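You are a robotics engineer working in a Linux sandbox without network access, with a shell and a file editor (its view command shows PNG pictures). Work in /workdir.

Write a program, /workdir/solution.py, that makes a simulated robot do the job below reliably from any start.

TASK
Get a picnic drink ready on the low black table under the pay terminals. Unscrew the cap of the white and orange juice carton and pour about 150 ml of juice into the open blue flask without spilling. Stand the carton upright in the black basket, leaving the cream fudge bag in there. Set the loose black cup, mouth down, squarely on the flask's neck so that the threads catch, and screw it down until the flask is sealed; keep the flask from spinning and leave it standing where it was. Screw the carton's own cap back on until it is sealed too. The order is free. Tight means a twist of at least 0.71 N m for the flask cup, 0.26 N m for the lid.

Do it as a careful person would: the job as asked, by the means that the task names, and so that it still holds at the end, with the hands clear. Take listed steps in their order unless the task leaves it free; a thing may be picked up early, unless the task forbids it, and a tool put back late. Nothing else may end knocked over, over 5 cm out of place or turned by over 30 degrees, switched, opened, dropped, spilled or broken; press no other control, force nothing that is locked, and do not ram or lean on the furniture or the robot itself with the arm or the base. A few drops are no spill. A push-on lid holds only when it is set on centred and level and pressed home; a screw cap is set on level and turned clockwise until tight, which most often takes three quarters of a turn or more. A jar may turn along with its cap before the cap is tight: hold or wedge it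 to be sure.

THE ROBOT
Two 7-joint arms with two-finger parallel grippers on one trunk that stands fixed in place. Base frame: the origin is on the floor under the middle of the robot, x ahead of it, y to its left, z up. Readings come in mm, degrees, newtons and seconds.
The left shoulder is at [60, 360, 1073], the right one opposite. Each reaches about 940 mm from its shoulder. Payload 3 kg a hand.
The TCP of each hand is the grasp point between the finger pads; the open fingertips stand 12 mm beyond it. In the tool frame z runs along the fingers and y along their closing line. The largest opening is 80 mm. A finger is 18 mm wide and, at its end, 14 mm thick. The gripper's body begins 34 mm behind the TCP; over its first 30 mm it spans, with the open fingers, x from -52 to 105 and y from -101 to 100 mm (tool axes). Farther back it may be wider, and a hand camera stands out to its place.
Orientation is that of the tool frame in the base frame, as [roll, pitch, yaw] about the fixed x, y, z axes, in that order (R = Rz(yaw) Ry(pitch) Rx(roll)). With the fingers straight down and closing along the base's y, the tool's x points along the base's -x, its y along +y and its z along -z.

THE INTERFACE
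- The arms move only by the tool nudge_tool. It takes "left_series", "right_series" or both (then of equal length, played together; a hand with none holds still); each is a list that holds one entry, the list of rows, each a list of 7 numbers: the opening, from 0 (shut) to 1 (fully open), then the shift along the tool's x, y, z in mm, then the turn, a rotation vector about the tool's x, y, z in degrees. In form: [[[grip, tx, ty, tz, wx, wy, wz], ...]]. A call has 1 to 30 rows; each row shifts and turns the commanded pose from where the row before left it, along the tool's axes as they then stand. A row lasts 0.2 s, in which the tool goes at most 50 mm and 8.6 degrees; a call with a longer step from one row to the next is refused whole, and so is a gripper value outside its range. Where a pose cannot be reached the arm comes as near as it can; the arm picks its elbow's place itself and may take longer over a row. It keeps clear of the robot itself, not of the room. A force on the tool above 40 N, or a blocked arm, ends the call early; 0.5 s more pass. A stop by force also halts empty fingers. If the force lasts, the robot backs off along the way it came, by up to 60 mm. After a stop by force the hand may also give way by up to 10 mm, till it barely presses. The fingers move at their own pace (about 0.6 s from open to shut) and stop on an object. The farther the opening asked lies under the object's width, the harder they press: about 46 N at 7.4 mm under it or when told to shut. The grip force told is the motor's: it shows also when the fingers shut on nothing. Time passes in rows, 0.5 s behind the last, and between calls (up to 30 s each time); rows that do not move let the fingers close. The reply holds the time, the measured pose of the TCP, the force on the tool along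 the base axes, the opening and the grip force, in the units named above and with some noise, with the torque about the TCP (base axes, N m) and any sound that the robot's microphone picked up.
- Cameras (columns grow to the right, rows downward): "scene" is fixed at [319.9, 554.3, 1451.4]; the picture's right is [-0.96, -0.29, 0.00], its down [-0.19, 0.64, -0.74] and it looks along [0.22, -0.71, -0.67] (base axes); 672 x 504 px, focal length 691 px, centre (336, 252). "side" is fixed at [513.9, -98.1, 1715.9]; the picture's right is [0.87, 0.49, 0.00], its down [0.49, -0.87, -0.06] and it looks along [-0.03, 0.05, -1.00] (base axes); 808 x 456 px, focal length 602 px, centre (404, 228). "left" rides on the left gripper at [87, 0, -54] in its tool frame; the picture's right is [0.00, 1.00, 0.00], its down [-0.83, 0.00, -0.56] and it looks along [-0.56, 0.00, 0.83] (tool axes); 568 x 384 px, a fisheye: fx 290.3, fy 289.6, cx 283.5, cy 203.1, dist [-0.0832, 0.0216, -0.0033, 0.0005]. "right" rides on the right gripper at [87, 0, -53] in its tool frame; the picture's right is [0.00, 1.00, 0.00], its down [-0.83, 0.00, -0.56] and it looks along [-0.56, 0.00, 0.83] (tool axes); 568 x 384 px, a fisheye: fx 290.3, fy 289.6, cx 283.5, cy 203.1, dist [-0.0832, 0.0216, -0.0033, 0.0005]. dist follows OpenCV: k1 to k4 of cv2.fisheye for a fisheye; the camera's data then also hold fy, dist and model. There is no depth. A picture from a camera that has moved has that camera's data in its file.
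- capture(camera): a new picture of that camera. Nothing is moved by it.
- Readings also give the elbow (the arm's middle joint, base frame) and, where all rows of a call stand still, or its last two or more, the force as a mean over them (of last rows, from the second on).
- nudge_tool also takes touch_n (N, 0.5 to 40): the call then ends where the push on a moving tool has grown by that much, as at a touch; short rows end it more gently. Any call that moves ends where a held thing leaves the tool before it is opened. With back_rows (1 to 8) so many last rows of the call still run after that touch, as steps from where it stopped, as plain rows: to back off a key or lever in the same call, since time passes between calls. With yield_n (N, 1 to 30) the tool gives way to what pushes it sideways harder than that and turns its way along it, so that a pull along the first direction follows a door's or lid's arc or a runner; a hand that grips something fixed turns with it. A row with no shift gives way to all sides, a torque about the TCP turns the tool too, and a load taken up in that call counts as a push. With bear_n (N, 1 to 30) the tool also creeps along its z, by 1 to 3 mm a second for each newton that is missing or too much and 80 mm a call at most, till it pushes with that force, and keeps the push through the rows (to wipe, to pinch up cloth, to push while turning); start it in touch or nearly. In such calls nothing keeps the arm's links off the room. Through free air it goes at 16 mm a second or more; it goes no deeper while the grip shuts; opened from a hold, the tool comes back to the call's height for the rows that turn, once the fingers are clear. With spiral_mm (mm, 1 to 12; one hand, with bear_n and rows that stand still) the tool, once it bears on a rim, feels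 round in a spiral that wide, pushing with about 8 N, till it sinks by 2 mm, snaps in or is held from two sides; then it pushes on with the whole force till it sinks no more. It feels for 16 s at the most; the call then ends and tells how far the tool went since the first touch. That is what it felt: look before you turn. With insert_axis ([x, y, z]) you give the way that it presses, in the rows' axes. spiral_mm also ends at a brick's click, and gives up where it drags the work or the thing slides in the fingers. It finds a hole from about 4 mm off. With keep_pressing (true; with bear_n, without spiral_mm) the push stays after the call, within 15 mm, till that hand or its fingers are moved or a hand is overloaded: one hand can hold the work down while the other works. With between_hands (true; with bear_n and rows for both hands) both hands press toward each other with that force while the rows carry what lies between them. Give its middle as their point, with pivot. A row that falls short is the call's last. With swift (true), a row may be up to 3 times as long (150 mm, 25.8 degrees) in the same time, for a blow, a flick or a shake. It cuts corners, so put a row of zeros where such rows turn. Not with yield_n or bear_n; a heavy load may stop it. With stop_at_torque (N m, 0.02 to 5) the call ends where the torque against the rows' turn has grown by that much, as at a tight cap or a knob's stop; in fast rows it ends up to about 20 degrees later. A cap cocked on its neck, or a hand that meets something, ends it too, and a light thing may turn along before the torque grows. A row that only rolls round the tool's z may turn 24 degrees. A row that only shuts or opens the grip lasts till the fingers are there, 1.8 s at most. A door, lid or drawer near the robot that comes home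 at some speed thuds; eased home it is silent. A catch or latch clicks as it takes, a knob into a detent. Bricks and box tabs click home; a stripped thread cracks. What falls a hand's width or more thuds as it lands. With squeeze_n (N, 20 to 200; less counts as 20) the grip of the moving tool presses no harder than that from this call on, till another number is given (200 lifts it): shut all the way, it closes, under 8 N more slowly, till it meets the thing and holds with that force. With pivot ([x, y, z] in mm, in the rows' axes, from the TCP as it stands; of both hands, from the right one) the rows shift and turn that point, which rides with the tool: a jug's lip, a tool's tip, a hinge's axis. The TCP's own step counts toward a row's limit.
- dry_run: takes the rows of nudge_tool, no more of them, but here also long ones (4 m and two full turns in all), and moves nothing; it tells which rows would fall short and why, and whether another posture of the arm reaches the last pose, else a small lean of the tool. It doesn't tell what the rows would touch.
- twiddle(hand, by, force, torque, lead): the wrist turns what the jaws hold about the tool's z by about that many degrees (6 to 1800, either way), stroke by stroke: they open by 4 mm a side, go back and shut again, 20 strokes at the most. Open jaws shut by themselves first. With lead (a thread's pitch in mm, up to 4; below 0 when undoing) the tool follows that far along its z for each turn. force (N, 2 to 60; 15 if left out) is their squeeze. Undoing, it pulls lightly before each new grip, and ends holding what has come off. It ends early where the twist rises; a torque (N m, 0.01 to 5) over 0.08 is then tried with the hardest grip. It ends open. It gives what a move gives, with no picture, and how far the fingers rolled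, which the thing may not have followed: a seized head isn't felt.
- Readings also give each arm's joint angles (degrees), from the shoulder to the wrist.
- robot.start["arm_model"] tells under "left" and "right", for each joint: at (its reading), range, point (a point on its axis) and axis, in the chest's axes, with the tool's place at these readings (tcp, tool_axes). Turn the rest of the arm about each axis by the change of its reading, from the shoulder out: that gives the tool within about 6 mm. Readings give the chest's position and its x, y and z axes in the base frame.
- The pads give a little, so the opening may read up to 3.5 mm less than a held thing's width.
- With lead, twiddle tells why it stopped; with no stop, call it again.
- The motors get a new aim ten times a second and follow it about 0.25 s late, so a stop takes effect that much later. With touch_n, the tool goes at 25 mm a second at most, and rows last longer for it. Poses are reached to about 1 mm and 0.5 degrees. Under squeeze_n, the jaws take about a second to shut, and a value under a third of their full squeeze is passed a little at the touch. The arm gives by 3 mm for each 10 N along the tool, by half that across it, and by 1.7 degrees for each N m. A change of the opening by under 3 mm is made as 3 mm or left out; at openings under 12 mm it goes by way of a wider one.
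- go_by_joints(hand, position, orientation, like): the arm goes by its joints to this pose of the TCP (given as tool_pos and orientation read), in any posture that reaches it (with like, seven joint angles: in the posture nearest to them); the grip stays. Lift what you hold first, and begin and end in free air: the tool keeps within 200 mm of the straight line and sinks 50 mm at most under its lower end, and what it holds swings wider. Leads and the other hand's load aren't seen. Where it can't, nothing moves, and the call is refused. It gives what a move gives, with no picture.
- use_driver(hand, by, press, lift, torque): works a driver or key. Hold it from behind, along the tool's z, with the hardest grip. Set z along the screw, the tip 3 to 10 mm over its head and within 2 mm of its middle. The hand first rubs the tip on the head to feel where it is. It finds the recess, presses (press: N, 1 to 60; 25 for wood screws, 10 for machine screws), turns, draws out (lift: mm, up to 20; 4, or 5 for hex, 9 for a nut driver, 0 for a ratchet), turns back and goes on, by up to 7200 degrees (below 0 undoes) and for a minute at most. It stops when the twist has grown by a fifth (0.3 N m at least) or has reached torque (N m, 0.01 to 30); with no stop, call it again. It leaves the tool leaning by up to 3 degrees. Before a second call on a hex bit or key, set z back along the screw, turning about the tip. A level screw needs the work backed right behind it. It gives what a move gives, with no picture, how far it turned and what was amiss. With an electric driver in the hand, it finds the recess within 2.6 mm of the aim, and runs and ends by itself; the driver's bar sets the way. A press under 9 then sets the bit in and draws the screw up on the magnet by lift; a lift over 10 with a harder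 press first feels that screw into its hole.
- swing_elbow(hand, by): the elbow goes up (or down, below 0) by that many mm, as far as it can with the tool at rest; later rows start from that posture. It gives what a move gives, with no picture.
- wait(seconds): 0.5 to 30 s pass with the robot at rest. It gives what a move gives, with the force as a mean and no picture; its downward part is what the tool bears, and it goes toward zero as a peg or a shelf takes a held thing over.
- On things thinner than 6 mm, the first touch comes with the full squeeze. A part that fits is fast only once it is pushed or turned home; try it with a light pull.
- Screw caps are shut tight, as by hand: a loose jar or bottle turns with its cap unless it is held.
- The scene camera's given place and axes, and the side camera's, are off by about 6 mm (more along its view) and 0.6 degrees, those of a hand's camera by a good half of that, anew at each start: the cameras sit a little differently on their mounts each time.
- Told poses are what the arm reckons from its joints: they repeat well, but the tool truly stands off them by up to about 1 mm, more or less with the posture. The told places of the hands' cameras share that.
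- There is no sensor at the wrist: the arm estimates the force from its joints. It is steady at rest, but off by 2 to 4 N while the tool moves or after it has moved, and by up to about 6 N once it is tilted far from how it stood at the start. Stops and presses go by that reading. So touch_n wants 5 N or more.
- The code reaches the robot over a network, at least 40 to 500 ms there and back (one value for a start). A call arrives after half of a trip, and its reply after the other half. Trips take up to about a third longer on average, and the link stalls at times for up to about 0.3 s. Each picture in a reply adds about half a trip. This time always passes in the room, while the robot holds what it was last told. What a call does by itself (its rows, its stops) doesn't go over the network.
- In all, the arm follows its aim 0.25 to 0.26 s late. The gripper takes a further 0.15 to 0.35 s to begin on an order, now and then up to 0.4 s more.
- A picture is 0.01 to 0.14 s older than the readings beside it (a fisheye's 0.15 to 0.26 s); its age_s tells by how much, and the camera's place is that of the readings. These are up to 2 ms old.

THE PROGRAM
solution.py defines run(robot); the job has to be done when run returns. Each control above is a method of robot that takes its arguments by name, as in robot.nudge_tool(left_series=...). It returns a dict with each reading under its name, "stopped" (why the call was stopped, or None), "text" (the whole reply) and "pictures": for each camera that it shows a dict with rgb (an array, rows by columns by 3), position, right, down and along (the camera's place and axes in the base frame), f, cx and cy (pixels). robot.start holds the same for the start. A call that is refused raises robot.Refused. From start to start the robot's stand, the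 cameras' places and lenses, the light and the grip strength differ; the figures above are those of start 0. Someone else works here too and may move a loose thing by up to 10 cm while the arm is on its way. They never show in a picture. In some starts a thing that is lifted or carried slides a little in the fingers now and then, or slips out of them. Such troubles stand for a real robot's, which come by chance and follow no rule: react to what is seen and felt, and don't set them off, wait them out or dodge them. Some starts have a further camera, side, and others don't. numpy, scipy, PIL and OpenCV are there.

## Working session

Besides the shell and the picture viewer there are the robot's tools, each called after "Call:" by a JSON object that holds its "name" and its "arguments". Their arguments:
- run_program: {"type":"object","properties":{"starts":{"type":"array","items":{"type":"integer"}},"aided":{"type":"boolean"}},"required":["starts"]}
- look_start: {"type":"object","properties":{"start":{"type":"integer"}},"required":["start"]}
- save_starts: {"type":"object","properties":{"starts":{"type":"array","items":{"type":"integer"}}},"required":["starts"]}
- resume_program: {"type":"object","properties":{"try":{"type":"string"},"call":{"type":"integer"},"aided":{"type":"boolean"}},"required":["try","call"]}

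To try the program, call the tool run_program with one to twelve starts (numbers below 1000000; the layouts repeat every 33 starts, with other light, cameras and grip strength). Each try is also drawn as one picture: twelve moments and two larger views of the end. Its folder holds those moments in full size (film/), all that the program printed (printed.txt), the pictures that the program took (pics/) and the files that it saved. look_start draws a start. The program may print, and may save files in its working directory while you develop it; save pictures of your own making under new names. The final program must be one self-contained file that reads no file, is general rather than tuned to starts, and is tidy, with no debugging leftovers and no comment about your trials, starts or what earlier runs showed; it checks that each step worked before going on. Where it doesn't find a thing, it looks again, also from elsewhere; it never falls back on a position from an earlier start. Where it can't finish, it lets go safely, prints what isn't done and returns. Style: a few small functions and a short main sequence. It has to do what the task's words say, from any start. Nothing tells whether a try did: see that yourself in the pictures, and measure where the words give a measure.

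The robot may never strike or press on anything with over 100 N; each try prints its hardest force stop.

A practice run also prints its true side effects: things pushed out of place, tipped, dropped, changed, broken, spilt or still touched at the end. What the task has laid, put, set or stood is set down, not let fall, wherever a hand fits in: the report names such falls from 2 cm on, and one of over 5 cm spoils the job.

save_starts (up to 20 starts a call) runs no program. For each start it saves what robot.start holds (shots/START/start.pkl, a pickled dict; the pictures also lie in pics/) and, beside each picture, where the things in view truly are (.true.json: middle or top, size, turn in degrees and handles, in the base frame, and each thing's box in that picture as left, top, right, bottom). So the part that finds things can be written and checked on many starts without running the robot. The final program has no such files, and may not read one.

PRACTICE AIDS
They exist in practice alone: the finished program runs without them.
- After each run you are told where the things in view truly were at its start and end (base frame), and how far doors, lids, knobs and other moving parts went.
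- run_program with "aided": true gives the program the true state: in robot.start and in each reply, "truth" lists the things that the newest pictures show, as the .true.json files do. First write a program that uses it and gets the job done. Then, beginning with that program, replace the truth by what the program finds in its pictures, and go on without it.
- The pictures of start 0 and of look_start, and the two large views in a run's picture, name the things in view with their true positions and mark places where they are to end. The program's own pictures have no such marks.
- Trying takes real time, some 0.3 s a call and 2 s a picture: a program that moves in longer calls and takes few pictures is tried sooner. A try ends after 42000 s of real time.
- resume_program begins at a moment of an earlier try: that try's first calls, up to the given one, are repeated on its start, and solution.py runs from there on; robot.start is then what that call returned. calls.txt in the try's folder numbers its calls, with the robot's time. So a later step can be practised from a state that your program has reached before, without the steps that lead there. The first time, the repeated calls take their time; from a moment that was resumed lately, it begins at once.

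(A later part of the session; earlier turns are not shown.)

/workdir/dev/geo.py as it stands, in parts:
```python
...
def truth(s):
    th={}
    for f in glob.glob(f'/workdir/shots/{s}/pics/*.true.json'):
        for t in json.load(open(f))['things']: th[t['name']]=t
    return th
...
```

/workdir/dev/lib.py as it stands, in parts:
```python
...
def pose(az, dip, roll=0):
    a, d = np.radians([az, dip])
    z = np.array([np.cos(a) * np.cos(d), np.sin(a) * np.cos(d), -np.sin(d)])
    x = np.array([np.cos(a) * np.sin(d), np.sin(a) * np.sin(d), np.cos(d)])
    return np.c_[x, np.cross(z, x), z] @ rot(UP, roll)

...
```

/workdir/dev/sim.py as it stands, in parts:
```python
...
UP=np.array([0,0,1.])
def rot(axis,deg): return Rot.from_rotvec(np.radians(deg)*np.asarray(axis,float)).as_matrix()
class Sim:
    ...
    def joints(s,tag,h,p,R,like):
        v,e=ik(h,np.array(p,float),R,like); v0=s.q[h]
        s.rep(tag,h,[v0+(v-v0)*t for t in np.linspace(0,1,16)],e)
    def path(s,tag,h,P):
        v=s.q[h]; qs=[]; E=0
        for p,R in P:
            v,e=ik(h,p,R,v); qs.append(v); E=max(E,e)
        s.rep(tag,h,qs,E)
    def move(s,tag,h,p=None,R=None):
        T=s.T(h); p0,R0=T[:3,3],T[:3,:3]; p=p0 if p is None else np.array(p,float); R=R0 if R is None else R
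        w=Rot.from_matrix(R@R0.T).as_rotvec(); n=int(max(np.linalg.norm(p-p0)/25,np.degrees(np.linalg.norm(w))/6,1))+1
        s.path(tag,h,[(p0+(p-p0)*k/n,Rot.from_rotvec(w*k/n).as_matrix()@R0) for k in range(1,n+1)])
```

```bash
cd /workdir; cat dev/geo.py dev/kin.py dev/sim.py dev/s3.py dev/t1.py dev/pm.py
```

```text
import pickle, json, glob, numpy as np, cv2
def project(p, P):
    P=np.asarray(P,float); d=P-np.asarray(p['position'])
    x=d@np.asarray(p['right']); y=d@np.asarray(p['down']); z=d@np.asarray(p['along'])
    if p.get('model')=='fisheye':
        r=np.hypot(x,y)+1e-9; t=np.arctan2(r,z); k=p['dist']
        td=t*(1+k[0]*t**2+k[1]*t**4+k[2]*t**6+k[3]*t**8)
        return np.stack([p['cx']+p['f']*td*x/r,p['cy']+p['fy']*td*y/r],-1)
    return np.stack([p['cx']+p['f']*x/z,p['cy']+p['f']*y/z],-1)
def ray(p,uv):
    uv=np.asarray(uv,float)
    a=(uv[...,0]-p['cx'])/p['f']; b=(uv[...,1]-p['cy'])/p.get('fy',p['f'])
    if p.get('model')=='fisheye':
        td=np.hypot(a,b)+1e-12; t=td.copy(); k=p['dist']
        for _ in range(20): t=td/(1+k[0]*t**2+k[1]*t**4+k[2]*t**6+k[3]*t**8)
        v=np.stack([np.sin(t)*a/td,np.sin(t)*b/td,np.cos(t)],-1)
    else:
        v=np.stack([a,b,np.ones_like(a)],-1); v/=np.linalg.norm(v,axis=-1,keepdims=True)
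    return v@np.array([p['right'],p['down'],p['along']])
def onz(p,uv,z):
    r=ray(p,uv); o=np.asarray(p['position']); return o+r*((z-o[2])/r[...,2])[...,None]
def tri(obs):
    A=np.zeros((3,3)); b=np.zeros(3)
    for p,uv,off in obs:
        r=ray(p,uv); M=np.eye(3)-np.outer(r,r); A+=M; b+=M@(np.asarray(p['position'])-np.array([0,off,0]))
    X=np.linalg.solve(A,b)
    return X,[np.round(project(p,X+np.array([0,off,0]))-uv,1) for p,uv,off in obs]
def start(s): return pickle.load(open(f'/workdir/shots/{s}/start.pkl','rb'))
def truth(s):
    th={}
    for f in glob.glob(f'/workdir/shots/{s}/pics/*.true.json'):
        for t in json.load(open(f))['things']: th[t['name']]=t
    return th
def off(s): return truth(s)['juice carton']['centre'][1]-80
def ortho(p,z,x0,x1,y0,y1,res=1.0,offy=0,grid=50):
    xs=np.arange(x1,x0,-res); ys=np.arange(y1,y0,-res)
    X,Y=np.meshgrid(xs,ys,indexing='ij')
    uv=project(p,np.stack([X,Y+offy,np.full_like(X,z)],-1)).astype(np.float32)
    im=cv2.remap(np.ascontiguousarray(p['rgb'][:,:,::-1]),uv[...,0],uv[...,1],cv2.INTER_CUBIC)
    im=(255*(im/255.)**0.6).astype(np.uint8)
    if grid:
        for x in range(int(np.ceil(x0/grid))*grid,int(x1),grid):
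            r=int((x1-x)/res); im[r,::4]=(0,255,0); cv2.putText(im,str(x),(0,r),0,0.35,(0,255,255),1)
        for y in range(int(np.ceil(y0/grid))*grid,int(y1),grid):
            c=int((y1-y)/res)
            if c<im.shape[1]: im[::4,c]=(0,255,0); cv2.putText(im,str(y),(c,10),0,0.35,(0,255,255),1)
    return im
def loadpic(path):
    p=json.load(open(path.replace('.png','.json'))); p['rgb']=cv2.imread(path)[:,:,::-1].copy(); return p
import numpy as np
from scipy.spatial.transform import Rotation as Rot
from scipy.optimize import least_squares
LO=np.array([-164,-99,-164,6,-164,-33,-209.]); HI=np.array([164,99,164,174,164,179,119.])
DH=[(0,0,0),(0,0,-90),(0,316,90),(82.5,0,90),(-82.5,384,-90),(0,0,90),(88,0,90)]
def toq(h,v):
    s=-1 if h=='left' else 1
    return np.radians([s*v[0],v[1],s*v[2],-v[3],s*v[4],180-v[5],s*v[6]])
def frames(h,v):
    q=toq(h,v); T=np.eye(4); T[:3,3]=[60,360 if h=='left' else -360,1073]; out=[]
    for (a,d,al),t in zip(DH,q):
        ca,sa=np.cos(np.radians(al)),np.sin(np.radians(al)); c,s=np.cos(t),np.sin(t)
        T=T@np.array([[c,-s,0,a],[s*ca,c*ca,-sa,-sa*d],[s*sa,c*sa,ca,ca*d],[0,0,0,1]]); out.append(T)
    out.append(T@np.array([[-1,0,0,0],[0,-1,0,0],[0,0,1,207.],[0,0,0,1]]))
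    return out
def fk(h,v): return frames(h,v)[-1]
SG={'left':np.array([-1,1,-1,-1,-1,-1,-1.]),'right':np.array([1,1,1,-1,1,-1,1.])}
def jac(h,v):
    F=frames(h,v); p=F[-1][:3,3]
    J=np.array([np.r_[np.cross(f[:3,2],p-f[:3,3]),f[:3,2]*200] for f in F[:7]]).T*SG[h]*np.pi/180
    return J,F[-1]
def err(T,p,R): return np.r_[p-T[:3,3],Rot.from_matrix(R@T[:3,:3].T).as_rotvec()*200]
def ik(h,p,R,v0,mid=0.0,n=80):
    v=np.array(v0,float)
    for i in range(n):
        J,T=jac(h,v); e=err(T,p,R)
        if np.linalg.norm(e)<0.05 and (mid==0 or i>30): break
        e=e*min(1,80/np.linalg.norm(e))
        Ji=J.T@np.linalg.inv(J@J.T+1e-3*np.eye(6))
        g=mid*(np.exp(-(v-LO)/15)-np.exp(-(HI-v)/15))*30
        dv=Ji@e+(np.eye(7)-Ji@J)@g
        v=np.clip(v+dv*min(1,20/(np.abs(dv).max()+1e-9)),LO,HI)
    return v,np.linalg.norm(err(fk(h,v),p,R))
def margin(v): return min((v-LO).min(),(HI-v).min())
def pose(az,dip,roll=0):
    """tool z at azimuth az, dipping by dip; roll 0: camera on the upper side"""
    a,d=np.radians([az,dip]); z=np.array([np.cos(a)*np.cos(d),np.sin(a)*np.cos(d),-np.sin(d)])
    x=np.array([np.cos(a)*np.sin(d),np.sin(a)*np.sin(d),np.cos(d)])
    return np.c_[x,np.cross(z,x),z]@Rot.from_rotvec([0,0,np.radians(roll)]).as_matrix()
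def seg(T,a,b,r,n=5):
    return [np.r_[(T@np.r_[np.array(a)+(np.array(b)-np.array(a))*t,1])[:3],r] for t in np.linspace(0,1,n)]
def spheres(h,v):
    F=frames(h,v); S={}
    S['upper']=seg(F[2],(0,0,-300),(0,0,-60),65)+seg(F[3],(0,0,-60),(0,0,60),65,3)
    S['fore']=seg(F[4],(0,0,-330),(0,0,-210),62,3)+seg(F[4],(0,75,-200),(0,85,0),42,5)
    S['wrist']=seg(F[5],(0,0,-60),(0,0,10),52,3)+seg(F[6],(0,0,-45),(0,0,70),50,4)+seg(F[7],(-30,25,-125),(-50,45,-125),28,2)+seg(F[7],(-30,-25,-125),(-50,-45,-125),28,2)
    T=F[7]; hd=[]
    for z in(-56,-78): hd+=seg(T,(0,-78,z),(0,78,z),25,7)
    hd+=seg(T,(87,0,-54),(30,0,-95),20,3)
    S['hand']=hd
    S['fing']=seg(T,(0,50,3),(0,55,-25),10,3)+seg(T,(0,-50,3),(0,-55,-25),10,3)
    return {k:np.array(s) for k,s in S.items()}
N18=np.array([0.951,-0.309,0]); U18=np.array([-0.309,-0.951,0])
def boxd(P,lo,hi):
    d=np.maximum(np.maximum(np.array(lo)-P,P-np.array(hi)),0); return np.linalg.norm(d,axis=1)
def room(P,off):
    P=P-np.array([0,off,0]); W=np.c_[P@N18,P@U18,P[:,2]]; D={}
    D['wall']=boxd(W,(826,-350,0),(900,900,2000))
    for nm,du in(('termL',0),('termR',330)):
        c,s=np.cos(np.radians(15)),np.sin(np.radians(15))
        Q=np.c_[(W[:,0]-654)*c-(W[:,2]-985)*s,W[:,1]-du,(W[:,0]-654)*s+(W[:,2]-985)*c]
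        D[nm]=np.minimum(boxd(Q,(0,-24,-3),(55,74,215)),boxd(W-[0,du,0],(715,-24,940),(830,74,1280)))
    D['cab']=boxd(P,(450,585,0),(1100,2000,900)); D['shelf']=boxd(P,(230,-1500,0),(800,-750,1800))
    a=np.radians(-10); Tb=np.c_[(P[:,0]-613)*np.cos(a)+(P[:,1]+49)*np.sin(a),-(P[:,0]-613)*np.sin(a)+(P[:,1]+49)*np.cos(a),P[:,2]]
    D['table']=boxd(Tb,(-160,-189,0),(160,189,556))
    D['robot']=boxd(P+[0,off,0],(-300,-600,690),(200,600,740))
    return D
def clear(h,v,off,skip=()):
    S=np.vstack([s for k,s in spheres(h,v).items() if k not in skip]); D=room(S[:,:3],off)
    m={k:(d-S[:,3]).min() for k,d in D.items()}; k=min(m,key=m.get); return round(m[k]),k
def between(vl,vr):
    A=np.vstack(list(spheres('left',vl).values())); B=np.vstack(list(spheres('right',vr).values()))
    return round((np.linalg.norm(A[:,None,:3]-B[None,:,:3],axis=2)-A[:,3,None]-B[None,:,3]).min())
def sols(h,p,R,n=14,seed=0):
    rng=np.random.default_rng(seed); out=[]
    for i in range(n):
        v0=rng.uniform([-40,-20,-70,70,-160,0,-200],[70,70,70,150,160,150,110])
        v,e=ik(h,p,R,v0,0.3,60)
        v,e=ik(h,p,R,v,0,20)
        if e<0.5 and not any(np.abs(v-o).max()<25 for o in out): out.append(v)
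    return sorted(out,key=lambda v:-margin(v))
if __name__=='__main__':
    np.set_printoptions(precision=3,suppress=True)
    print(fk('left',[18.13,-7.76,4.95,122.46,0.72,65.27,22.7])); print(fk('right',[15.58,-20.59,7.33,145.13,3.14,55.43,20.7]))
import sys; sys.path.insert(0,'/workdir/dev')
from kin import *
np.set_printoptions(precision=0,suppress=True,linewidth=170)
UP=np.array([0,0,1.])
def rot(axis,deg): return Rot.from_rotvec(np.radians(deg)*np.asarray(axis,float)).as_matrix()
class Sim:
    def __init__(s,off,ql=(18,-8,5,122,1,65,23),qr=(16,-21,7,145,3,55,21),quiet=False):
        s.off=off; s.q={'left':np.array(ql,float),'right':np.array(qr,float)}; s.quiet=quiet; s.log=[]
    def T(s,h): return fk(h,s.q[h])
    def rep(s,tag,h,qs,e=0):
        c=min(clear(h,v,s.off) for v in qs); m=min(margin(v) for v in qs)
        o='right' if h=='left' else 'left'
        bt=min(between(*((v,s.q[o]) if h=='left' else (s.q[o],v))) for v in qs)
        s.q[h]=qs[-1]; s.log.append((tag,c,m,bt,e))
        if not s.quiet: print(f'{tag:14s}{h[0]} {qs[-1]} m{m:.0f} {c} arms{bt}'+(f' ERR{e:.0f}' if e>1 else ''))
    def joints(s,tag,h,p,R,like):
        v,e=ik(h,np.array(p,float),R,like); v0=s.q[h]
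        s.rep(tag,h,[v0+(v-v0)*t for t in np.linspace(0,1,16)],e)
    def path(s,tag,h,P):
        v=s.q[h]; qs=[]; E=0
        for p,R in P:
            v,e=ik(h,p,R,v); qs.append(v); E=max(E,e)
        s.rep(tag,h,qs,E)
    def move(s,tag,h,p=None,R=None):
        T=s.T(h); p0,R0=T[:3,3],T[:3,:3]; p=p0 if p is None else np.array(p,float); R=R0 if R is None else R
        w=Rot.from_matrix(R@R0.T).as_rotvec(); n=int(max(np.linalg.norm(p-p0)/25,np.degrees(np.linalg.norm(w))/6,1))+1
        s.path(tag,h,[(p0+(p-p0)*k/n,Rot.from_rotvec(w*k/n).as_matrix()@R0) for k in range(1,n+1)])
from sim import *
def carton_clear(s,P):
    out=[]
    for p,R in P:
        pts=np.array([p+R@np.array([x,y,z]) for x in np.linspace(-130,90,12) for y in(-35,35) for z in (-31,39)])
        D=room(pts,s.off); out.append(min((round(d.min()),k) for k,d in D.items()))
    return min(out)
for off in (0,100):
    print('--- off',off); s=Sim(off); o=np.array([0,off,0]); C=np.array([570,80,0.])+o; F=np.array([619,-195,0.])+o; U=np.array([517,-150,0.])+o
    s.move('back','right',[400,-250,1050]); s.move('back','left',[420,330,1050])
    s.joints('entry','right',[470,-80,900],pose(0,0),[70,25,-20,150,-125,80,0])
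    s.move('pre','right',C+[-80,0,880]); s.move('pre','right',C+[-80,0,685]); s.move('grasp','right',C+[-4,0,685])
    s.move('overcap','left',C+[0,0,900],pose(90,90)); s.move('cap','left',C+[0,0,790])
    s.move('turn','left',None,pose(150,90)); s.move('turn','left',None,pose(30,90))
    s.move('lift','left',C+[0,0,850]); s.move('aside','left',C+[20,-100,850]);s.move('down','left',C+[20,-100,570]); s.move('up','left',C+[20,-100,900])
    s.move('back','left',[480,330,950])
    Rl=pose(-15,0); lip=F+[0,0,850]; P=[]
    for t in range(0,111,6):
        Rt=Rl@rot(UP,-t); P.append((lip-104*Rt[:,0]-4*Rt[:,2]+max(0,60-t)*2.5*Rl[:,1],Rt))
    s.move('lift','right',C+[-4,0,780]); s.move('front','right',F+[-120,100,780]); s.move('front','right',F+[-120,-130,780],Rl)
    s.move('topour','right',*P[0]); s.path('pour','right',P[:10]); print(carton_clear(s,P))
    R=pose(-100,0); s.joints('entry','left',[560,100+off,900],R,[10,35,0,120,100,85,15])
    s.move('preflask','left',F+[0,0,785]-80*R[:,2]); s.move('flask','left',F+[0,0,785]-7*R[:,2])
    s.path('pour','right',P[9:]); s.path('unpour','right',P[::-1])
    s.move('out','left',F+[0,0,785]-80*R[:,2]); s.move('out','left',[520,250,950])
    s.move('front','right',F+[-120,-130,780]); s.move('front','right',F+[-120,100,780],pose(0,0)); s.move('back','right',C+[-4,0,780]); s.move('down','right',C+[-4,0,685])
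    q=s.q['right'].copy()
    for az in (0,-15):
        s.move('up','right',C+[-4,0,800]); s.move('basket','right',o+[697,45,800],pose(az,0)); s.move('basket','right',o+[697,45,690]); s.move('out','right',o+[640,50,690]); s.q['right']=q
    s.move('out','right',C+[-70,0,685]); s.move('out','right',C+[-70,0,880])
    s.joints('entry','left',[480,100,900],pose(-60,48),[20,10,0,130,0,30,-160])
    s.move('precup','left',U+[0,0,680],pose(-60,48)); s.move('cup','left',U+[0,0,613]); s.move('cup','left',U+[0,0,900]); s.move('cup','left',[480,150,900])
    R=pose(-5,0); s.move('preflask','right',F+[0,0,880]-110*R[:,2],R); s.move('preflask','right',F+[0,0,650]-110*R[:,2],R); s.move('body','right',F+[0,0,650]-7*R[:,2])
    s.move('overflask','left',F+[0,0,900],pose(-60,48)); s.move('on','left',F+[0,0,815])
    for az in (-110,-90,-70,-50,-30,-10): s.move(f'stroke{az}','left',None,pose(az,48))
import sys; sys.path.insert(0,'dev')
from geo import *; from mont import mont
def vplane(p,C,res=0.25,U=60,Z=(550,830)):
    d=np.array(C)-np.array(p['position'])[:2]; d/=np.linalg.norm(d); u=np.array([d[1],-d[0],0])
    A,B=np.meshgrid(np.arange(-U,U,res),np.arange(Z[1],Z[0],-res))
    uv=project(p,np.r_[C,0]+A[...,None]*u+B[...,None]*np.array([0,0,1])).astype(np.float32)
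    im=cv2.remap(np.ascontiguousarray(p['rgb'][:,:,::-1]),uv[...,0],uv[...,1],cv2.INTER_CUBIC); im=(255*(im/255.)**0.55).astype(np.uint8)
    for a in range(-U+10,U,10): im[::6,int((a+U)/res)]=(0,255,0)
    for z in range(Z[0]+10,Z[1],10):
        r=int((Z[1]-z)/res); im[r,::6]=(0,255,0); cv2.putText(im,str(z),(0,r),0,0.35,(0,255,255),1)
    return im
if __name__=='__main__':
    a=loadpic('runs/003_start0/pics/045_right.png'); b=loadpic('runs/003_start0/pics/048_right.png'); c=loadpic('runs/005_start0/pics/008_left.png')
    ims=[vplane(a,[619,-195],0.35),vplane(b,[619,-195],0.35),vplane(b,[517,-150],0.35),vplane(c,[570,80],0.35)]
    o=[ortho(start(s)['pictures']['side'],740,100,300,-200,150,1,0) for s in (2,3,4,6)]
    cv2.imwrite('dev/m1.png',np.vstack([mont(ims,4)[:,:1370],mont(o,4)[:,:1370]]))
import sys,glob; sys.path.insert(0,'/workdir/dev')
from mont import mont; import cv2, numpy as np
run=glob.glob(f'/workdir/runs/{int(sys.argv[1]):03d}_*')[0]
fs=[f for f in sorted(glob.glob(run+'/pics/*.png'),key=lambda f:int(f.split('/')[-1].split('_')[0])) if '/000_' not in f]
if len(sys.argv)>2 and sys.argv[2]!='all':
    fs=eval('fs['+sys.argv[2]+']') if ':' in sys.argv[2] else [fs[int(i)] for i in sys.argv[2].split(',')]
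sc=float(sys.argv[4]) if len(sys.argv)>4 else 1
ims=[]
for f in fs:
    im=cv2.resize(cv2.imread(f),None,fx=sc,fy=sc,interpolation=cv2.INTER_AREA if sc<1 else cv2.INTER_CUBIC); cv2.putText(im,f.split('/')[-1][:-4],(3,14),0,0.5,(0,255,0),1); ims.append(im)
cv2.imwrite('/workdir/dev/m1.png',mont(ims,int(sys.argv[3]) if len(sys.argv)>3 else 3)); print(len(fs))
```

View /workdir/start0/pics/000_scene.png

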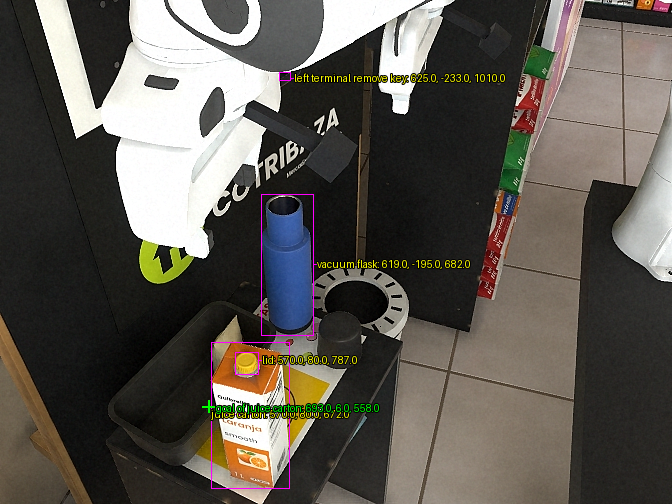

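```bash
cd /workdir; sed -i 's/740,100,300,-200,150,1,0/740,101,301,-201,151,1,0/' dev/t1.py; python3 dev/t1.py; cat dev/mont.py; python3 - <<'E'
import sys; sys.path.insert(0,'dev')
from geo import *
for s in range(33):
    t=truth(s)
    print(s,[ (k[:6],t[k].get('centre',t[k].get('top')),t[k].get('turn',t[k].get('yaw'))) for k in ('juice carton','vacuum flask','flask cup','fudge bag') if k in t])
print(truth(0))
E
```

```text
import pickle, sys, numpy as np, cv2
def mont(ims, cols, w=None):
    h=max(i.shape[0] for i in ims); w=max(i.shape[1] for i in ims)
    rows=(len(ims)+cols-1)//cols
    M=np.zeros((rows*h,cols*w,3),np.uint8)
    for k,i in enumerate(ims):
        M[(k//cols)*h:(k//cols)*h+i.shape[0],(k%cols)*w:(k%cols)*w+i.shape[1]]=i
    return M
if __name__=='__main__':
    cam=sys.argv[1]; ss=[int(a) for a in sys.argv[2].split(',')]
    ims=[]
    for s in ss:
        d=pickle.load(open(f'shots/{s}/start.pkl','rb'))
        im=d['pictures'][cam]['rgb'][:,:,::-1].copy()
        cv2.putText(im,str(s),(5,20),0,0.7,(0,255,0),2)
        ims.append(im)
    cv2.imwrite(sys.argv[3],mont(ims,3))
0 [('juice ', [570.0, 80.0, 672.0], 180.0), ('vacuum', [619.0, -195.0, 682.0], 180.0)]
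1 [('juice ', [570.0, 180.0, 672.0], 180.0), ('vacuum', [619.0, -95.0, 682.0], -180.0)]
2 [('juice ', [570.0, 130.0, 672.0], -180.0), ('vacuum', [619.0, -145.0, 682.0], -180.0)]
3 [('juice ', [570.0, 80.0, 672.0], 180.0), ('vacuum', [619.0, -195.0, 682.0], -180.0)]
4 [('juice ', [570.0, 180.0, 672.0], 180.0), ('vacuum', [619.0, -95.0, 682.0], 180.0)]
5 [('juice ', [570.0, 130.0, 672.0], -180.0), ('vacuum', [619.0, -145.0, 682.0], -180.0)]
6 [('juice ', [570.0, 80.0, 672.0], 180.0), ('vacuum', [619.0, -195.0, 682.0], 180.0)]
7 [('juice ', [570.0, 180.0, 672.0], 180.0), ('vacuum', [619.0, -95.0, 682.0], 180.0)]
8 [('juice ', [570.0, 130.0, 672.0], 180.0), ('vacuum', [619.0, -145.0, 682.0], 180.0)]
9 [('juice ', [570.0, 80.0, 672.0], 180.0), ('vacuum', [619.0, -195.0, 682.0], 180.0)]
10 [('juice ', [570.0, 180.0, 672.0], 180.0), ('vacuum', [619.0, -95.0, 682.0], 180.0)]
11 [('juice ', [570.0, 130.0, 672.0], 180.0), ('vacuum', [619.0, -145.0, 682.0], -180.0)]
12 [('juice ', [570.0, 80.0, 672.0], -180.0), ('vacuum', [619.0, -195.0, 682.0], -180.0)]
13 [('juice ', [570.0, 180.0, 672.0], 180.0), ('vacuum', [619.0, -95.0, 682.0], 180.0)]
14 [('juice ', [570.0, 130.0, 672.0], -180.0), ('vacuum', [619.0, -145.0, 682.0], -180.0)]
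15 [('juice ', [570.0, 80.0, 672.0], -180.0), ('vacuum', [619.0, -195.0, 682.0], -180.0)]
16 [('juice ', [570.0, 180.0, 672.0], 180.0), ('vacuum', [619.0, -95.0, 682.0], 180.0)]
17 [('juice ', [570.0, 130.0, 672.0], 180.0), ('vacuum', [619.0, -145.0, 682.0], -180.0)]
18 [('juice ', [570.0, 80.0, 672.0], 180.0), ('vacuum', [619.0, -195.0, 682.0], 180.0)]
19 [('juice ', [570.0, 180.0, 672.0], 180.0), ('vacuum', [619.0, -95.0, 682.0], 180.0)]
20 [('juice ', [570.0, 130.0, 672.0], -180.0), ('vacuum', [619.0, -145.0, 682.0], -180.0)]
21 [('juice ', [570.0, 80.0, 672.0], 180.0), ('vacuum', [619.0, -195.0, 682.0], 180.0)]
22 [('juice ', [570.0, 180.0, 672.0], 180.0), ('vacuum', [619.0, -95.0, 682.0], 180.0)]
23 [('juice ', [570.0, 130.0, 672.0], 180.0), ('vacuum', [619.0, -145.0, 682.0], 180.0)]
24 [('juice ', [570.0, 180.0, 672.0], 180.0), ('vacuum', [619.0, -95.0, 682.0], -180.0)]
25 [('juice ', [570.0, 130.0, 672.0], 180.0), ('vacuum', [619.0, -145.0, 682.0], 180.0)]
26 [('juice ', [570.0, 180.0, 672.0], 180.0), ('vacuum', [619.0, -95.0, 682.0], 180.0)]
27 [('juice ', [570.0, 130.0, 672.0], -180.0), ('vacuum', [619.0, -145.0, 682.0], -180.0)]
28 [('juice ', [570.0, 130.0, 672.0], 180.0), ('vacuum', [619.0, -145.0, 682.0], 180.0)]
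29 [('juice ', [570.0, 130.0, 672.0], 180.0), ('vacuum', [619.0, -145.0, 682.0], 180.0)]
30 [('juice ', [570.0, 130.0, 672.0], 180.0), ('vacuum', [619.0, -145.0, 682.0], 180.0)]
31 [('juice ', [570.0, 130.0, 672.0], 180.0), ('vacuum', [619.0, -145.0, 682.0], 180.0)]
32 [('juice ', [570.0, 130.0, 672.0], 180.0), ('vacuum', [619.0, -145.0, 682.0], 180.0)]
{'juice carton': {'name': 'juice carton', 'centre': [570.0, 80.0, 672.0], 'size': [69.0, 69.0, 233.0], 'yaw': 180.0, 'tilt': 0, 'foot_top_z': [556.0, 789.0], 'box': [201, 79, 263, 151]}, 'vacuum flask': {'name': 'vacuum flask', 'centre': [619.0, -195.0, 682.0], 'size': [76.0, 76.0, 253.0], 'yaw': 180.0, 'tilt': 0, 'foot_top_z': [556.0, 809.0], 'box': [69, 109, 152, 189]}, 'black plastic basket': {'name': 'black plastic basket', 'top': [693.0, 6.0, 558.0], 'size': [200.0, 90.0], 'yaw': -101.0}, 'left terminal finish key': {'name': 'left terminal finish key', 'centre': [616.0, -261.0, 1010.0], 'handles': [[613.0, -260.0, 1011.0]], 'moves': 'slides', 'axis': [0.92, -0.3, -0.26], 'now': -0.0, 'shut_open': [0.0, 3.0], 'box': [-11, 237, 4, 255]}, 'left terminal remove key': {'name': 'left terminal remove key', 'centre': [625.0, -233.0, 1010.0], 'handles': [[622.0, -233.0, 1011.0]], 'moves': 'slides', 'axis': [0.92, -0.3, -0.26], 'now': -0.0, 'shut_open': [0.0, 3.0], 'box': [-1, 244, 15, 262]}, 'left terminal cancel key': {'name': 'left terminal cancel key', 'centre': [634.0, -206.0, 1010.0], 'handles': [[631.0, -205.0, 1011.0]], 'moves': 'slides', 'axis': [0.92, -0.3, -0.26], 'now': -0.0, 'shut_open': [0.0, 3.0], 'box': [9, 250, 26, 270]}, 'lid': {'name': 'lid', 'centre': [570.0, 80.0, 787.0], 'size': [27.0, 27.0, 11.0], 'yaw': 180.0, 'tilt': 0, 'foot_top_z': [781.0, 792.0], 'box': [216, 119, 238, 140]}, 'right terminal cancel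 key': {'name': 'right terminal cancel key', 'centre': [531.0, -519.0, 1010.0], 'handles': [[528.0, -519.0, 1011.0]], 'moves': 'slides', 'axis': [0.92, -0.3, -0.26], 'now': -0.0, 'shut_open': [0.0, 3.0]}, 'right terminal remove key': {'name': 'right terminal remove key', 'centre': [521.0, -547.0, 1010.0], 'handles': [[519.0, -546.0, 1011.0]], 'moves': 'slides', 'axis': [0.92, -0.3, -0.26], 'now': -0.0, 'shut_open': [0.0, 3.0]}}
```

View /workdir/dev/m1.png

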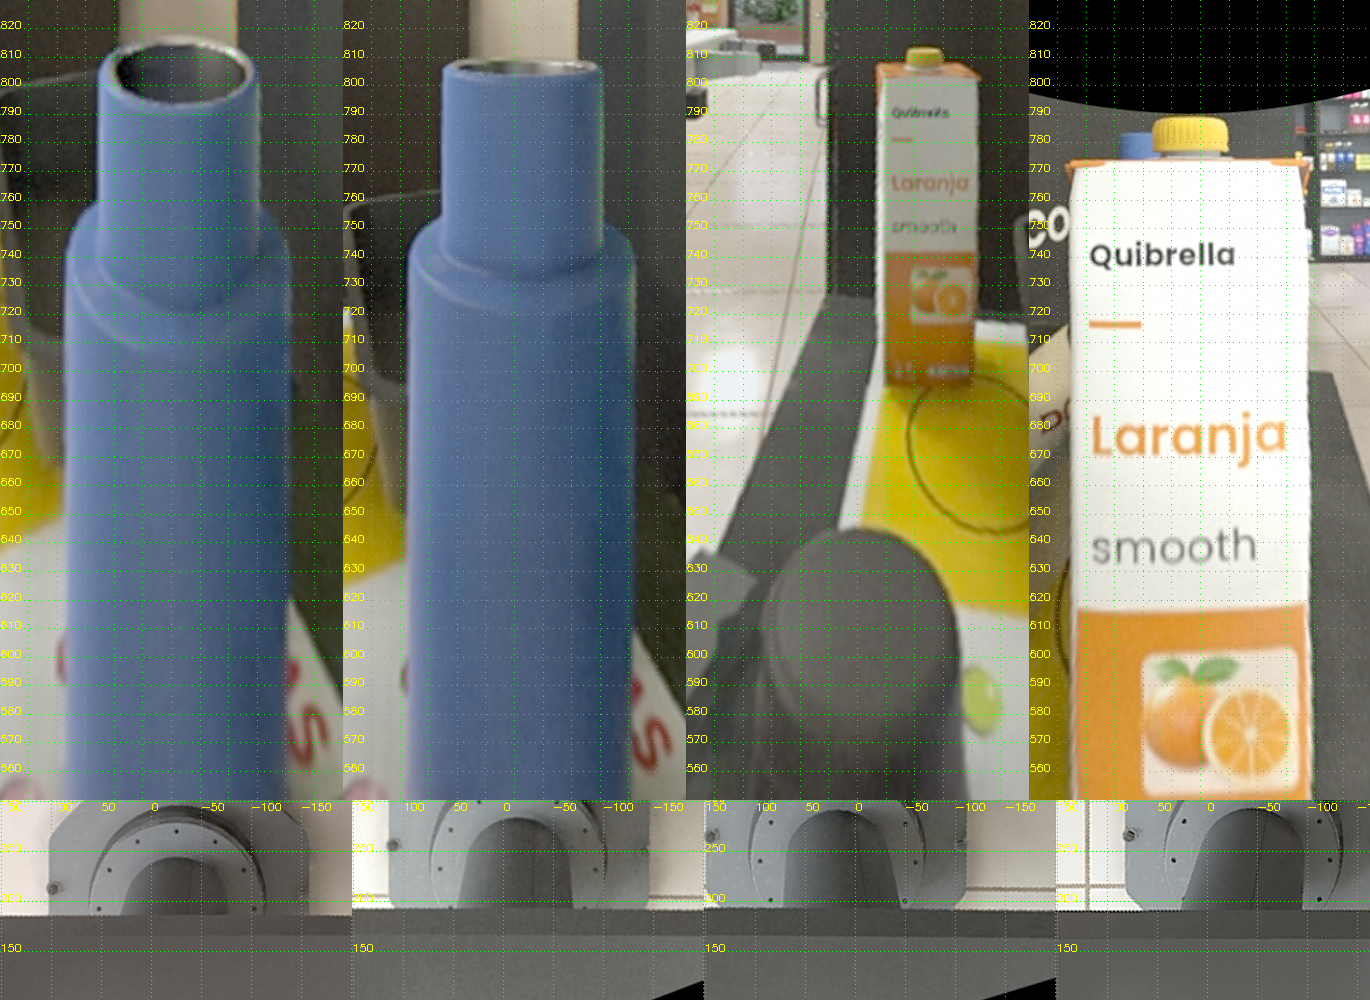

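```bash
cd /workdir/dev; cat > s4.py <<'E'
from sim import *
for off in (0,100):
    print('--- off',off); s=Sim(off); o=np.array([0,off,0]); C=np.array([570,80,0.])+o; F=np.array([619,-195,0.])+o; U=np.array([517,-150,0.])+o
    s.move('back','right',[400,-250,1000]); s.move('back','left',[420,300,1000])
    s.joints('entry','right',[470,-80,900],pose(0,0),[70,25,-20,150,-125,80,0])
    s.move('pre','right',C+[-80,0,880]); s.move('pre','right',C+[-80,0,740]); s.move('grasp','right',C+[-4,0,700])
    s.move('overcap','left',C+[0,0,900],pose(90,90)); s.move('cap','left',C+[0,0,790])
    s.move('turn','left',None,pose(150,90)); s.move('turn','left',None,pose(30,90))
    s.move('lift','left',C+[0,0,900],pose(90,90)); s.move('lift','left',C+[-30,100,950])
    Rl=pose(-15,0); lip=F+[0,0,850]; P=[]
    for t in range(0,111,6):
        Rt=Rl@rot(UP,-t); P.append((lip-89*Rt[:,0]-4*Rt[:,2]+max(0,60-t)*2.5*Rl[:,1],Rt))
    s.move('lift','right',C+[-4,0,790]); s.move('front','right',F+[-120,100,790]); s.move('front','right',F+[-120,-130,790],Rl)
    s.move('topour','right',*P[0]);
    s.move('aside','left',C+[0,0,850],pose(90,90));s.move('down','left',C+[0,0,570]); s.move('up','left',C+[0,0,900])
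    q=s.q['left'].copy()
    R=pose(-100,0); s.joints('entry','left',[560,100+off,900],R,[10,35,0,120,100,85,15])
    s.move('preflask','left',F+[0,0,785]-80*R[:,2]); s.move('flask','left',F+[0,0,785]-7*R[:,2])
    s.path('pour','right',P); s.path('unpour','right',P[::-1])
    s.move('out','left',F+[0,0,785]-80*R[:,2]); s.move('out','left',[560,100+off,900])
    s.joints('top','left',C+[0,0,900],pose(90,90),q); s.move('down','left',C+[0,0,570]); s.move('up','left',C+[0,100,950])
    s.move('front','right',F+[-120,-130,790]); s.move('front','right',F+[-120,100,790],pose(0,0)); s.move('back','right',C+[-4,0,810])
    B=o+[697,45,0]
    s.move('basket','right',B+[0,0,810],pose(-5,0)); s.move('basket','right',B+[0,0,702])
    s.move('overcap','left',B+[0,0,900],pose(90,90)); s.move('cap','left',B+[0,0,792])
    s.move('turn','left',None,pose(150,90)); s.move('turn','left',None,pose(30,90))
    s.move('up','left',B+[-50,100,950],pose(90,90))
    s.move('out','right',B+[-80,0,710]); s.move('out','right',[480,-80+off,880]); s.move('out','right',[440,-300+off,880])
    for dip in (20,):
        R=pose(-70,dip)
        s.joints('entry','left',[500,100+off,900],R,[0,26,-5,135,85,94,18])
        s.move('precup','left',U+[0,0,700]-60*R[:,2]); s.move('cup','left',U+[0,0,605]); s.move('cup','left',U+[0,0,880]); s.move('cup','left',[480,50+off,900])
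        Rr=pose(-5,0); s.move('preflask','right',F+[0,0,880]-110*Rr[:,2],Rr); s.move('preflask','right',F+[0,0,670]-110*Rr[:,2],Rr); s.move('body','right',F+[0,0,670]-7*Rr[:,2])
        s.move('overflask','left',F+[0,0,880],R); s.move('on','left',F+[0,0,800])
        for az in (-50,-60,-90,-110,-120): s.move(f'stroke{az}','left',None,pose(az,dip))
E
python3 s4.py
```

```text
--- off 0
back          r [ 14. -29.   4. 159.   2.  49.  16.] m15 (131, 'termL') arms189
back          l [ 12. -27.  -3. 158.  -1.  49.  11.] m16 (235, 'cab') arms253
entry         r [  72.   20.  -19.  150. -124.   78.   -6.] m15 (111, 'robot') arms224
pre           r [  74.   35.  -13.  123. -113.   74.  -17.] m28 (95, 'robot') arms114
pre           r [  72.   57.  -10.  110. -111.   77.   -9.] m42 (-12, 'robot') arms133
grasp         r [  66.   67.  -12.   96. -115.   72.  -10.] m32 (7, 'robot') arms156
overcap       l [ 26.  19.   3. 120.  -1.  41. -60.] m18 (185, 'termL') arms80
cap           l [ 27.  32.   2. 119.  -2.  28. -60.] m53 (181, 'termL') arms-22
turn          l [ 39.  33.  -9. 119.  11.  29.  -9.] m55 (181, 'termL') arms-20
turn          l [  14.   33.   14.  119.  -15.   29. -111.] m55 (181, 'termL') arms-22
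lift          l [ 23.  19.   6. 120.  -3.  41. -59.] m53 (171, 'termL') arms20
lift          l [ 17.   4.   3. 133.  -0.  43. -69.] m41 (206, 'termL') arms92
lift          r [  68.   53.  -14.  107. -117.   70.  -13.] m36 (64, 'robot') arms94
front         r [  71.   43.  -19.  138. -124.   79.    7.] m36 (19, 'robot') arms111
front         r [  61.   46.  -28.  151. -128.   82.   22.] m23 (19, 'robot') arms223
topour        r [  54.   54.  -30.  138. -134.   77.   22.] m26 (36, 'robot') arms210
aside         l [ 23.  25.   5. 120.  -4.  35. -59.] m42 (182, 'termL') arms176
down          l [ 26.  65.   2. 101.  -7.  14. -57.] m34 (1, 'table') arms145
up            l [ 23.  19.   6. 120.  -3.  41. -59.] m37 (25, 'table') arms145
entry         l [  8.  35.  -2. 117.  87.  93.  27.] m54 (185, 'termL') arms164
preflask      l [21. 68.  6. 76. 98. 78. 35.] m31 (94, 'wall') arms111
flask         l [ 27.  72.   8.  68. 100.  72.  38.] m27 (84, 'wall') arms41
pour          r [  84.   46.  -56.  141. -129.   56.  -91.] m30 (43, 'termL') arms22
unpour        r [  54.   54.  -30.  138. -134.   77.   21.] m30 (43, 'termL') arms22
out           l [21. 68.  6. 76. 98. 78. 35.] m29 (87, 'wall') arms64
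out           l [  8.  35.  -2. 117.  87.  93.  27.] m35 (106, 'wall') arms130
top           l [ 23.  19.   6. 120.  -3.  41. -59.] m54 (185, 'termL') arms165
down          l [ 26.  65.   2. 101.  -7.  14. -56.] m34 (1, 'table') arms146
up            l [ 13.   8.   7. 128.  -1.  44. -70.] m38 (25, 'table') arms149
front         r [  61.   46.  -28.  151. -128.   82.   22.] m23 (25, 'robot') arms233
front         r [  71.   43.  -19.  138. -124.   79.    6.] m24 (19, 'robot') arms226
back          r [  68.   50.  -15.  109. -117.   69.  -14.] m39 (26, 'robot') arms82
basket        r [  57.   59.  -18.   91. -118.   60.  -18.] m40 (103, 'robot') arms86
basket        r [  54.   75.  -15.   77. -117.   63.  -17.] m24 (68, 'table') arms93
overcap       l [ 21.  39.   7.  87.  -6.  54. -61.] m50 (78, 'wall') arms78
cap           l [ 21.  50.   6.  86.  -7.  45. -60.] m49 (78, 'wall') arms-24
turn          l [30. 50. -5. 86.  5. 45. -7.] m49 (81, 'wall') arms-19
turn          l [  12.   51.   17.   85.  -19.   46. -114.] m48 (74, 'wall') arms-26
up            l [ 11.  21.  10. 109.  -5.  50. -67.] m51 (97, 'wall') arms22
out           r [  61.   67.  -14.   93. -115.   70.  -12.] m26 (70, 'table') arms150
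out           r [  73.   25.  -19.  145. -118.   78.   -6.] m29 (61, 'robot') arms148
out           r [  67.   18.  -34.  171. -141.   89.   12.] m3 (90, 'robot') arms203
entry         l [ 15.  11.   3. 145. 118.  57.  22.] m29 (157, 'wall') arms269
precup        l [ 29.  50.  10. 114. 143.  52.   4.] m21 (132, 'table') arms137
cup           l [ 35.  72.   9.  89. 144.  50.   5.] m20 (17, 'table') arms139
cup           l [ 31.  33.  15. 113. 141.  36.  15.] m20 (42, 'table') arms47
cup           l [ 17.  11.   9. 145. 126.  53.  19.] m24 (122, 'termL') arms68
preflask      r [  68.   23.  -27.  153. -132.   78.    3.] m5 (90, 'robot') arms98
preflask      r [  61.   65.  -15.  128. -122.   85.   17.] m23 (8, 'robot') arms95
body          r [  55.   68.  -21.  116. -131.   77.   14.] m31 (31, 'robot') arms86
overflask     l [ 32.  47.  13.  88. 126.  29.  30.] m33 (-3, 'termL') arms-15
on            l [ 33.  57.  11.  83. 129.  33.  25.] m35 (8, 'termL') arms-14
stroke-50     l [ 39.  56.   7.  83. 164.  28.   2.] m0 (64, 'termL') arms-51 ERR19
stroke-60     l [ 34.  56.  11.  83. 149.  29.  12.] m8 (65, 'termL') arms-43
stroke-90     l [30. 60. 11. 79. 98. 45. 41.] m26 (62, 'termL') arms-26
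stroke-110    l [30. 68.  6. 65. 78. 64. 52.] m31 (58, 'termL') arms13
stroke-120    l [30. 76.  4. 50. 71. 76. 57.] m23 (54, 'termL') arms15
--- off 100
back          r [ 14. -29.   4. 159.   2.  49.  16.] m15 (126, 'termR') arms189
back          l [ 12. -27.  -3. 158.  -1.  49.  11.] m16 (212, 'termL') arms253
entry         r [  72.   20.  -19.  150. -124.   78.   -6.] m15 (104, 'termL') arms224
pre           r [  74.   44.   -9.  105. -107.   73.  -27.] m28 (95, 'robot') arms48
pre           r [  73.   64.   -8.   91. -106.   76.  -21.] m35 (-12, 'robot') arms60
grasp         r [  67.   76.  -10.   76. -109.   70.  -23.] m23 (7, 'robot') arms139
overcap       l [ 23.  13.  -4. 129.   1.  38. -72.] m18 (185, 'termL') arms80
cap           l [ 22.  28.  -3. 128.   3.  24. -73.] m45 (181, 'termL') arms-22
turn          l [ 35.  29. -14. 128.  16.  25. -22.] m46 (181, 'termL') arms-20
turn          l [  10.   28.    9.  128.  -10.   24. -123.] m46 (181, 'termL') arms-22
lift          l [ 19.  13.   0. 129.  -0.  38. -70.] m45 (171, 'termL') arms20
lift          l [ 13.  -0.  -4. 138.  -0.  42. -81.] m36 (206, 'termL') arms92
lift          r [  68.   61.  -11.   88. -110.   69.  -25.] m27 (64, 'robot') arms94
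front         r [  73.   46.  -15.  126. -116.   76.   -4.] m40 (19, 'robot') arms111
front         r [  67.   43.  -23.  145. -117.   79.   12.] m29 (19, 'robot') arms238
topour        r [  60.   52.  -25.  133. -124.   74.   12.] m32 (36, 'robot') arms277
aside         l [ 19.  20.   0. 129.  -0.  31. -70.] m36 (182, 'termL') arms221
down          l [ 19.  62.   0. 110.  -0.   8. -70.] m37 (1, 'table') arms154
up            l [ 19.  13.   0. 129.  -0.  38. -71.] m40 (25, 'table') arms156
entry         l [  1.  36.  -8. 117.  79. 101.  26.] m45 (185, 'termL') arms218
preflask      l [14. 62.  3. 86. 93. 85. 31.] m37 (94, 'wall') arms111
flask         l [19. 64.  6. 83. 97. 80. 32.] m35 (84, 'wall') arms41
pour          r [  80.   39.  -44.  135. -119.   61. -107.] m39 (43, 'termL') arms22
unpour        r [  60.   52.  -25.  133. -124.   74.   12.] m39 (43, 'termL') arms22
out           l [14. 62.  3. 86. 93. 85. 31.] m35 (87, 'wall') arms64
out           l [  1.  36.  -8. 117.  79. 101.  26.] m40 (106, 'wall') arms130
top           l [ 19.  13.   0. 129.  -0.  38. -71.] m45 (185, 'termL') arms218
down          l [ 19.  62.   0. 110.  -0.   8. -70.] m37 (1, 'table') arms154
up            l [  9.   4.  -0. 133.   0.  43. -81.] m40 (25, 'table') arms159
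front         r [  67.   43.  -23.  145. -117.   79.   12.] m29 (25, 'robot') arms268
front         r [  73.   46.  -15.  126. -116.   76.   -4.] m31 (19, 'robot') arms228
back          r [  69.   59.  -12.   90. -110.   68.  -25.] m40 (26, 'robot') arms82
basket        r [  57.   69.  -14.   71. -109.   60.  -32.] m30 (103, 'robot') arms87
basket        r [  54.   88.  -12.   50. -108.   62.  -34.] m11 (68, 'table') arms114
overcap       l [ 16.  33.   3.  98.  -2.  49. -70.] m45 (78, 'wall') arms78
cap           l [ 17.  44.   2.  97.  -2.  39. -70.] m55 (78, 'wall') arms-24
turn          l [ 27.  44.  -9.  97.  10.  40. -17.] m55 (81, 'wall') arms-19
turn          l [   6.   45.   14.   97.  -15.   40. -122.] m54 (74, 'wall') arms-26
up            l [  6.  17.   5. 115.  -2.  48. -78.] m57 (97, 'wall') arms22
out           r [  63.   76.  -11.   73. -107.   68.  -25.] m15 (70, 'table') arms150
out           r [  75.   32.  -15.  131. -109.   76.  -14.] m28 (61, 'robot') arms148
out           r [  73.   19.  -24.  163. -125.   84.    4.] m11 (90, 'robot') arms203
entry         l [  7.   9.  -5. 149. 104.  64.  23.] m25 (157, 'wall') arms270
precup        l [ 21.  45.   7. 125. 134.  60.   4.] m26 (132, 'table') arms137
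cup           l [ 26.  67.   7. 103. 137.  58.   2.] m27 (17, 'table') arms139
cup           l [ 23.  24.  12. 128. 134.  45.  17.] m27 (42, 'table') arms47
cup           l [  9.   7.   2. 151. 112.  60.  21.] m23 (122, 'termL') arms68
preflask      r [  71.   27.  -21.  142. -121.   75.   -6.] m14 (90, 'robot') arms98
preflask      r [  67.   64.  -13.  119. -115.   80.    7.] m34 (8, 'robot') arms103
body          r [  59.   69.  -19.  107. -122.   73.    5.] m30 (31, 'robot') arms135
overflask     l [ 25.  38.  11. 105. 124.  39.  28.] m26 (-3, 'termL') arms31
on            l [ 25.  48.  10. 100. 127.  42.  22.] m37 (8, 'termL') arms19
stroke-50     l [ 29.  46.   9. 102. 161.  38.   4.] m3 (64, 'termL') arms-9
stroke-60     l [ 26.  47.  10. 101. 143.  39.  13.] m12 (64, 'termL') arms-3
stroke-90     l [23. 51.  8. 95. 99. 53. 35.] m29 (62, 'termL') arms14
stroke-110    l [23. 58.  4. 81. 78. 69. 43.] m41 (57, 'termL') arms13
stroke-120    l [23. 64.  3. 71. 70. 78. 46.] m35 (53, 'termL') arms16
```

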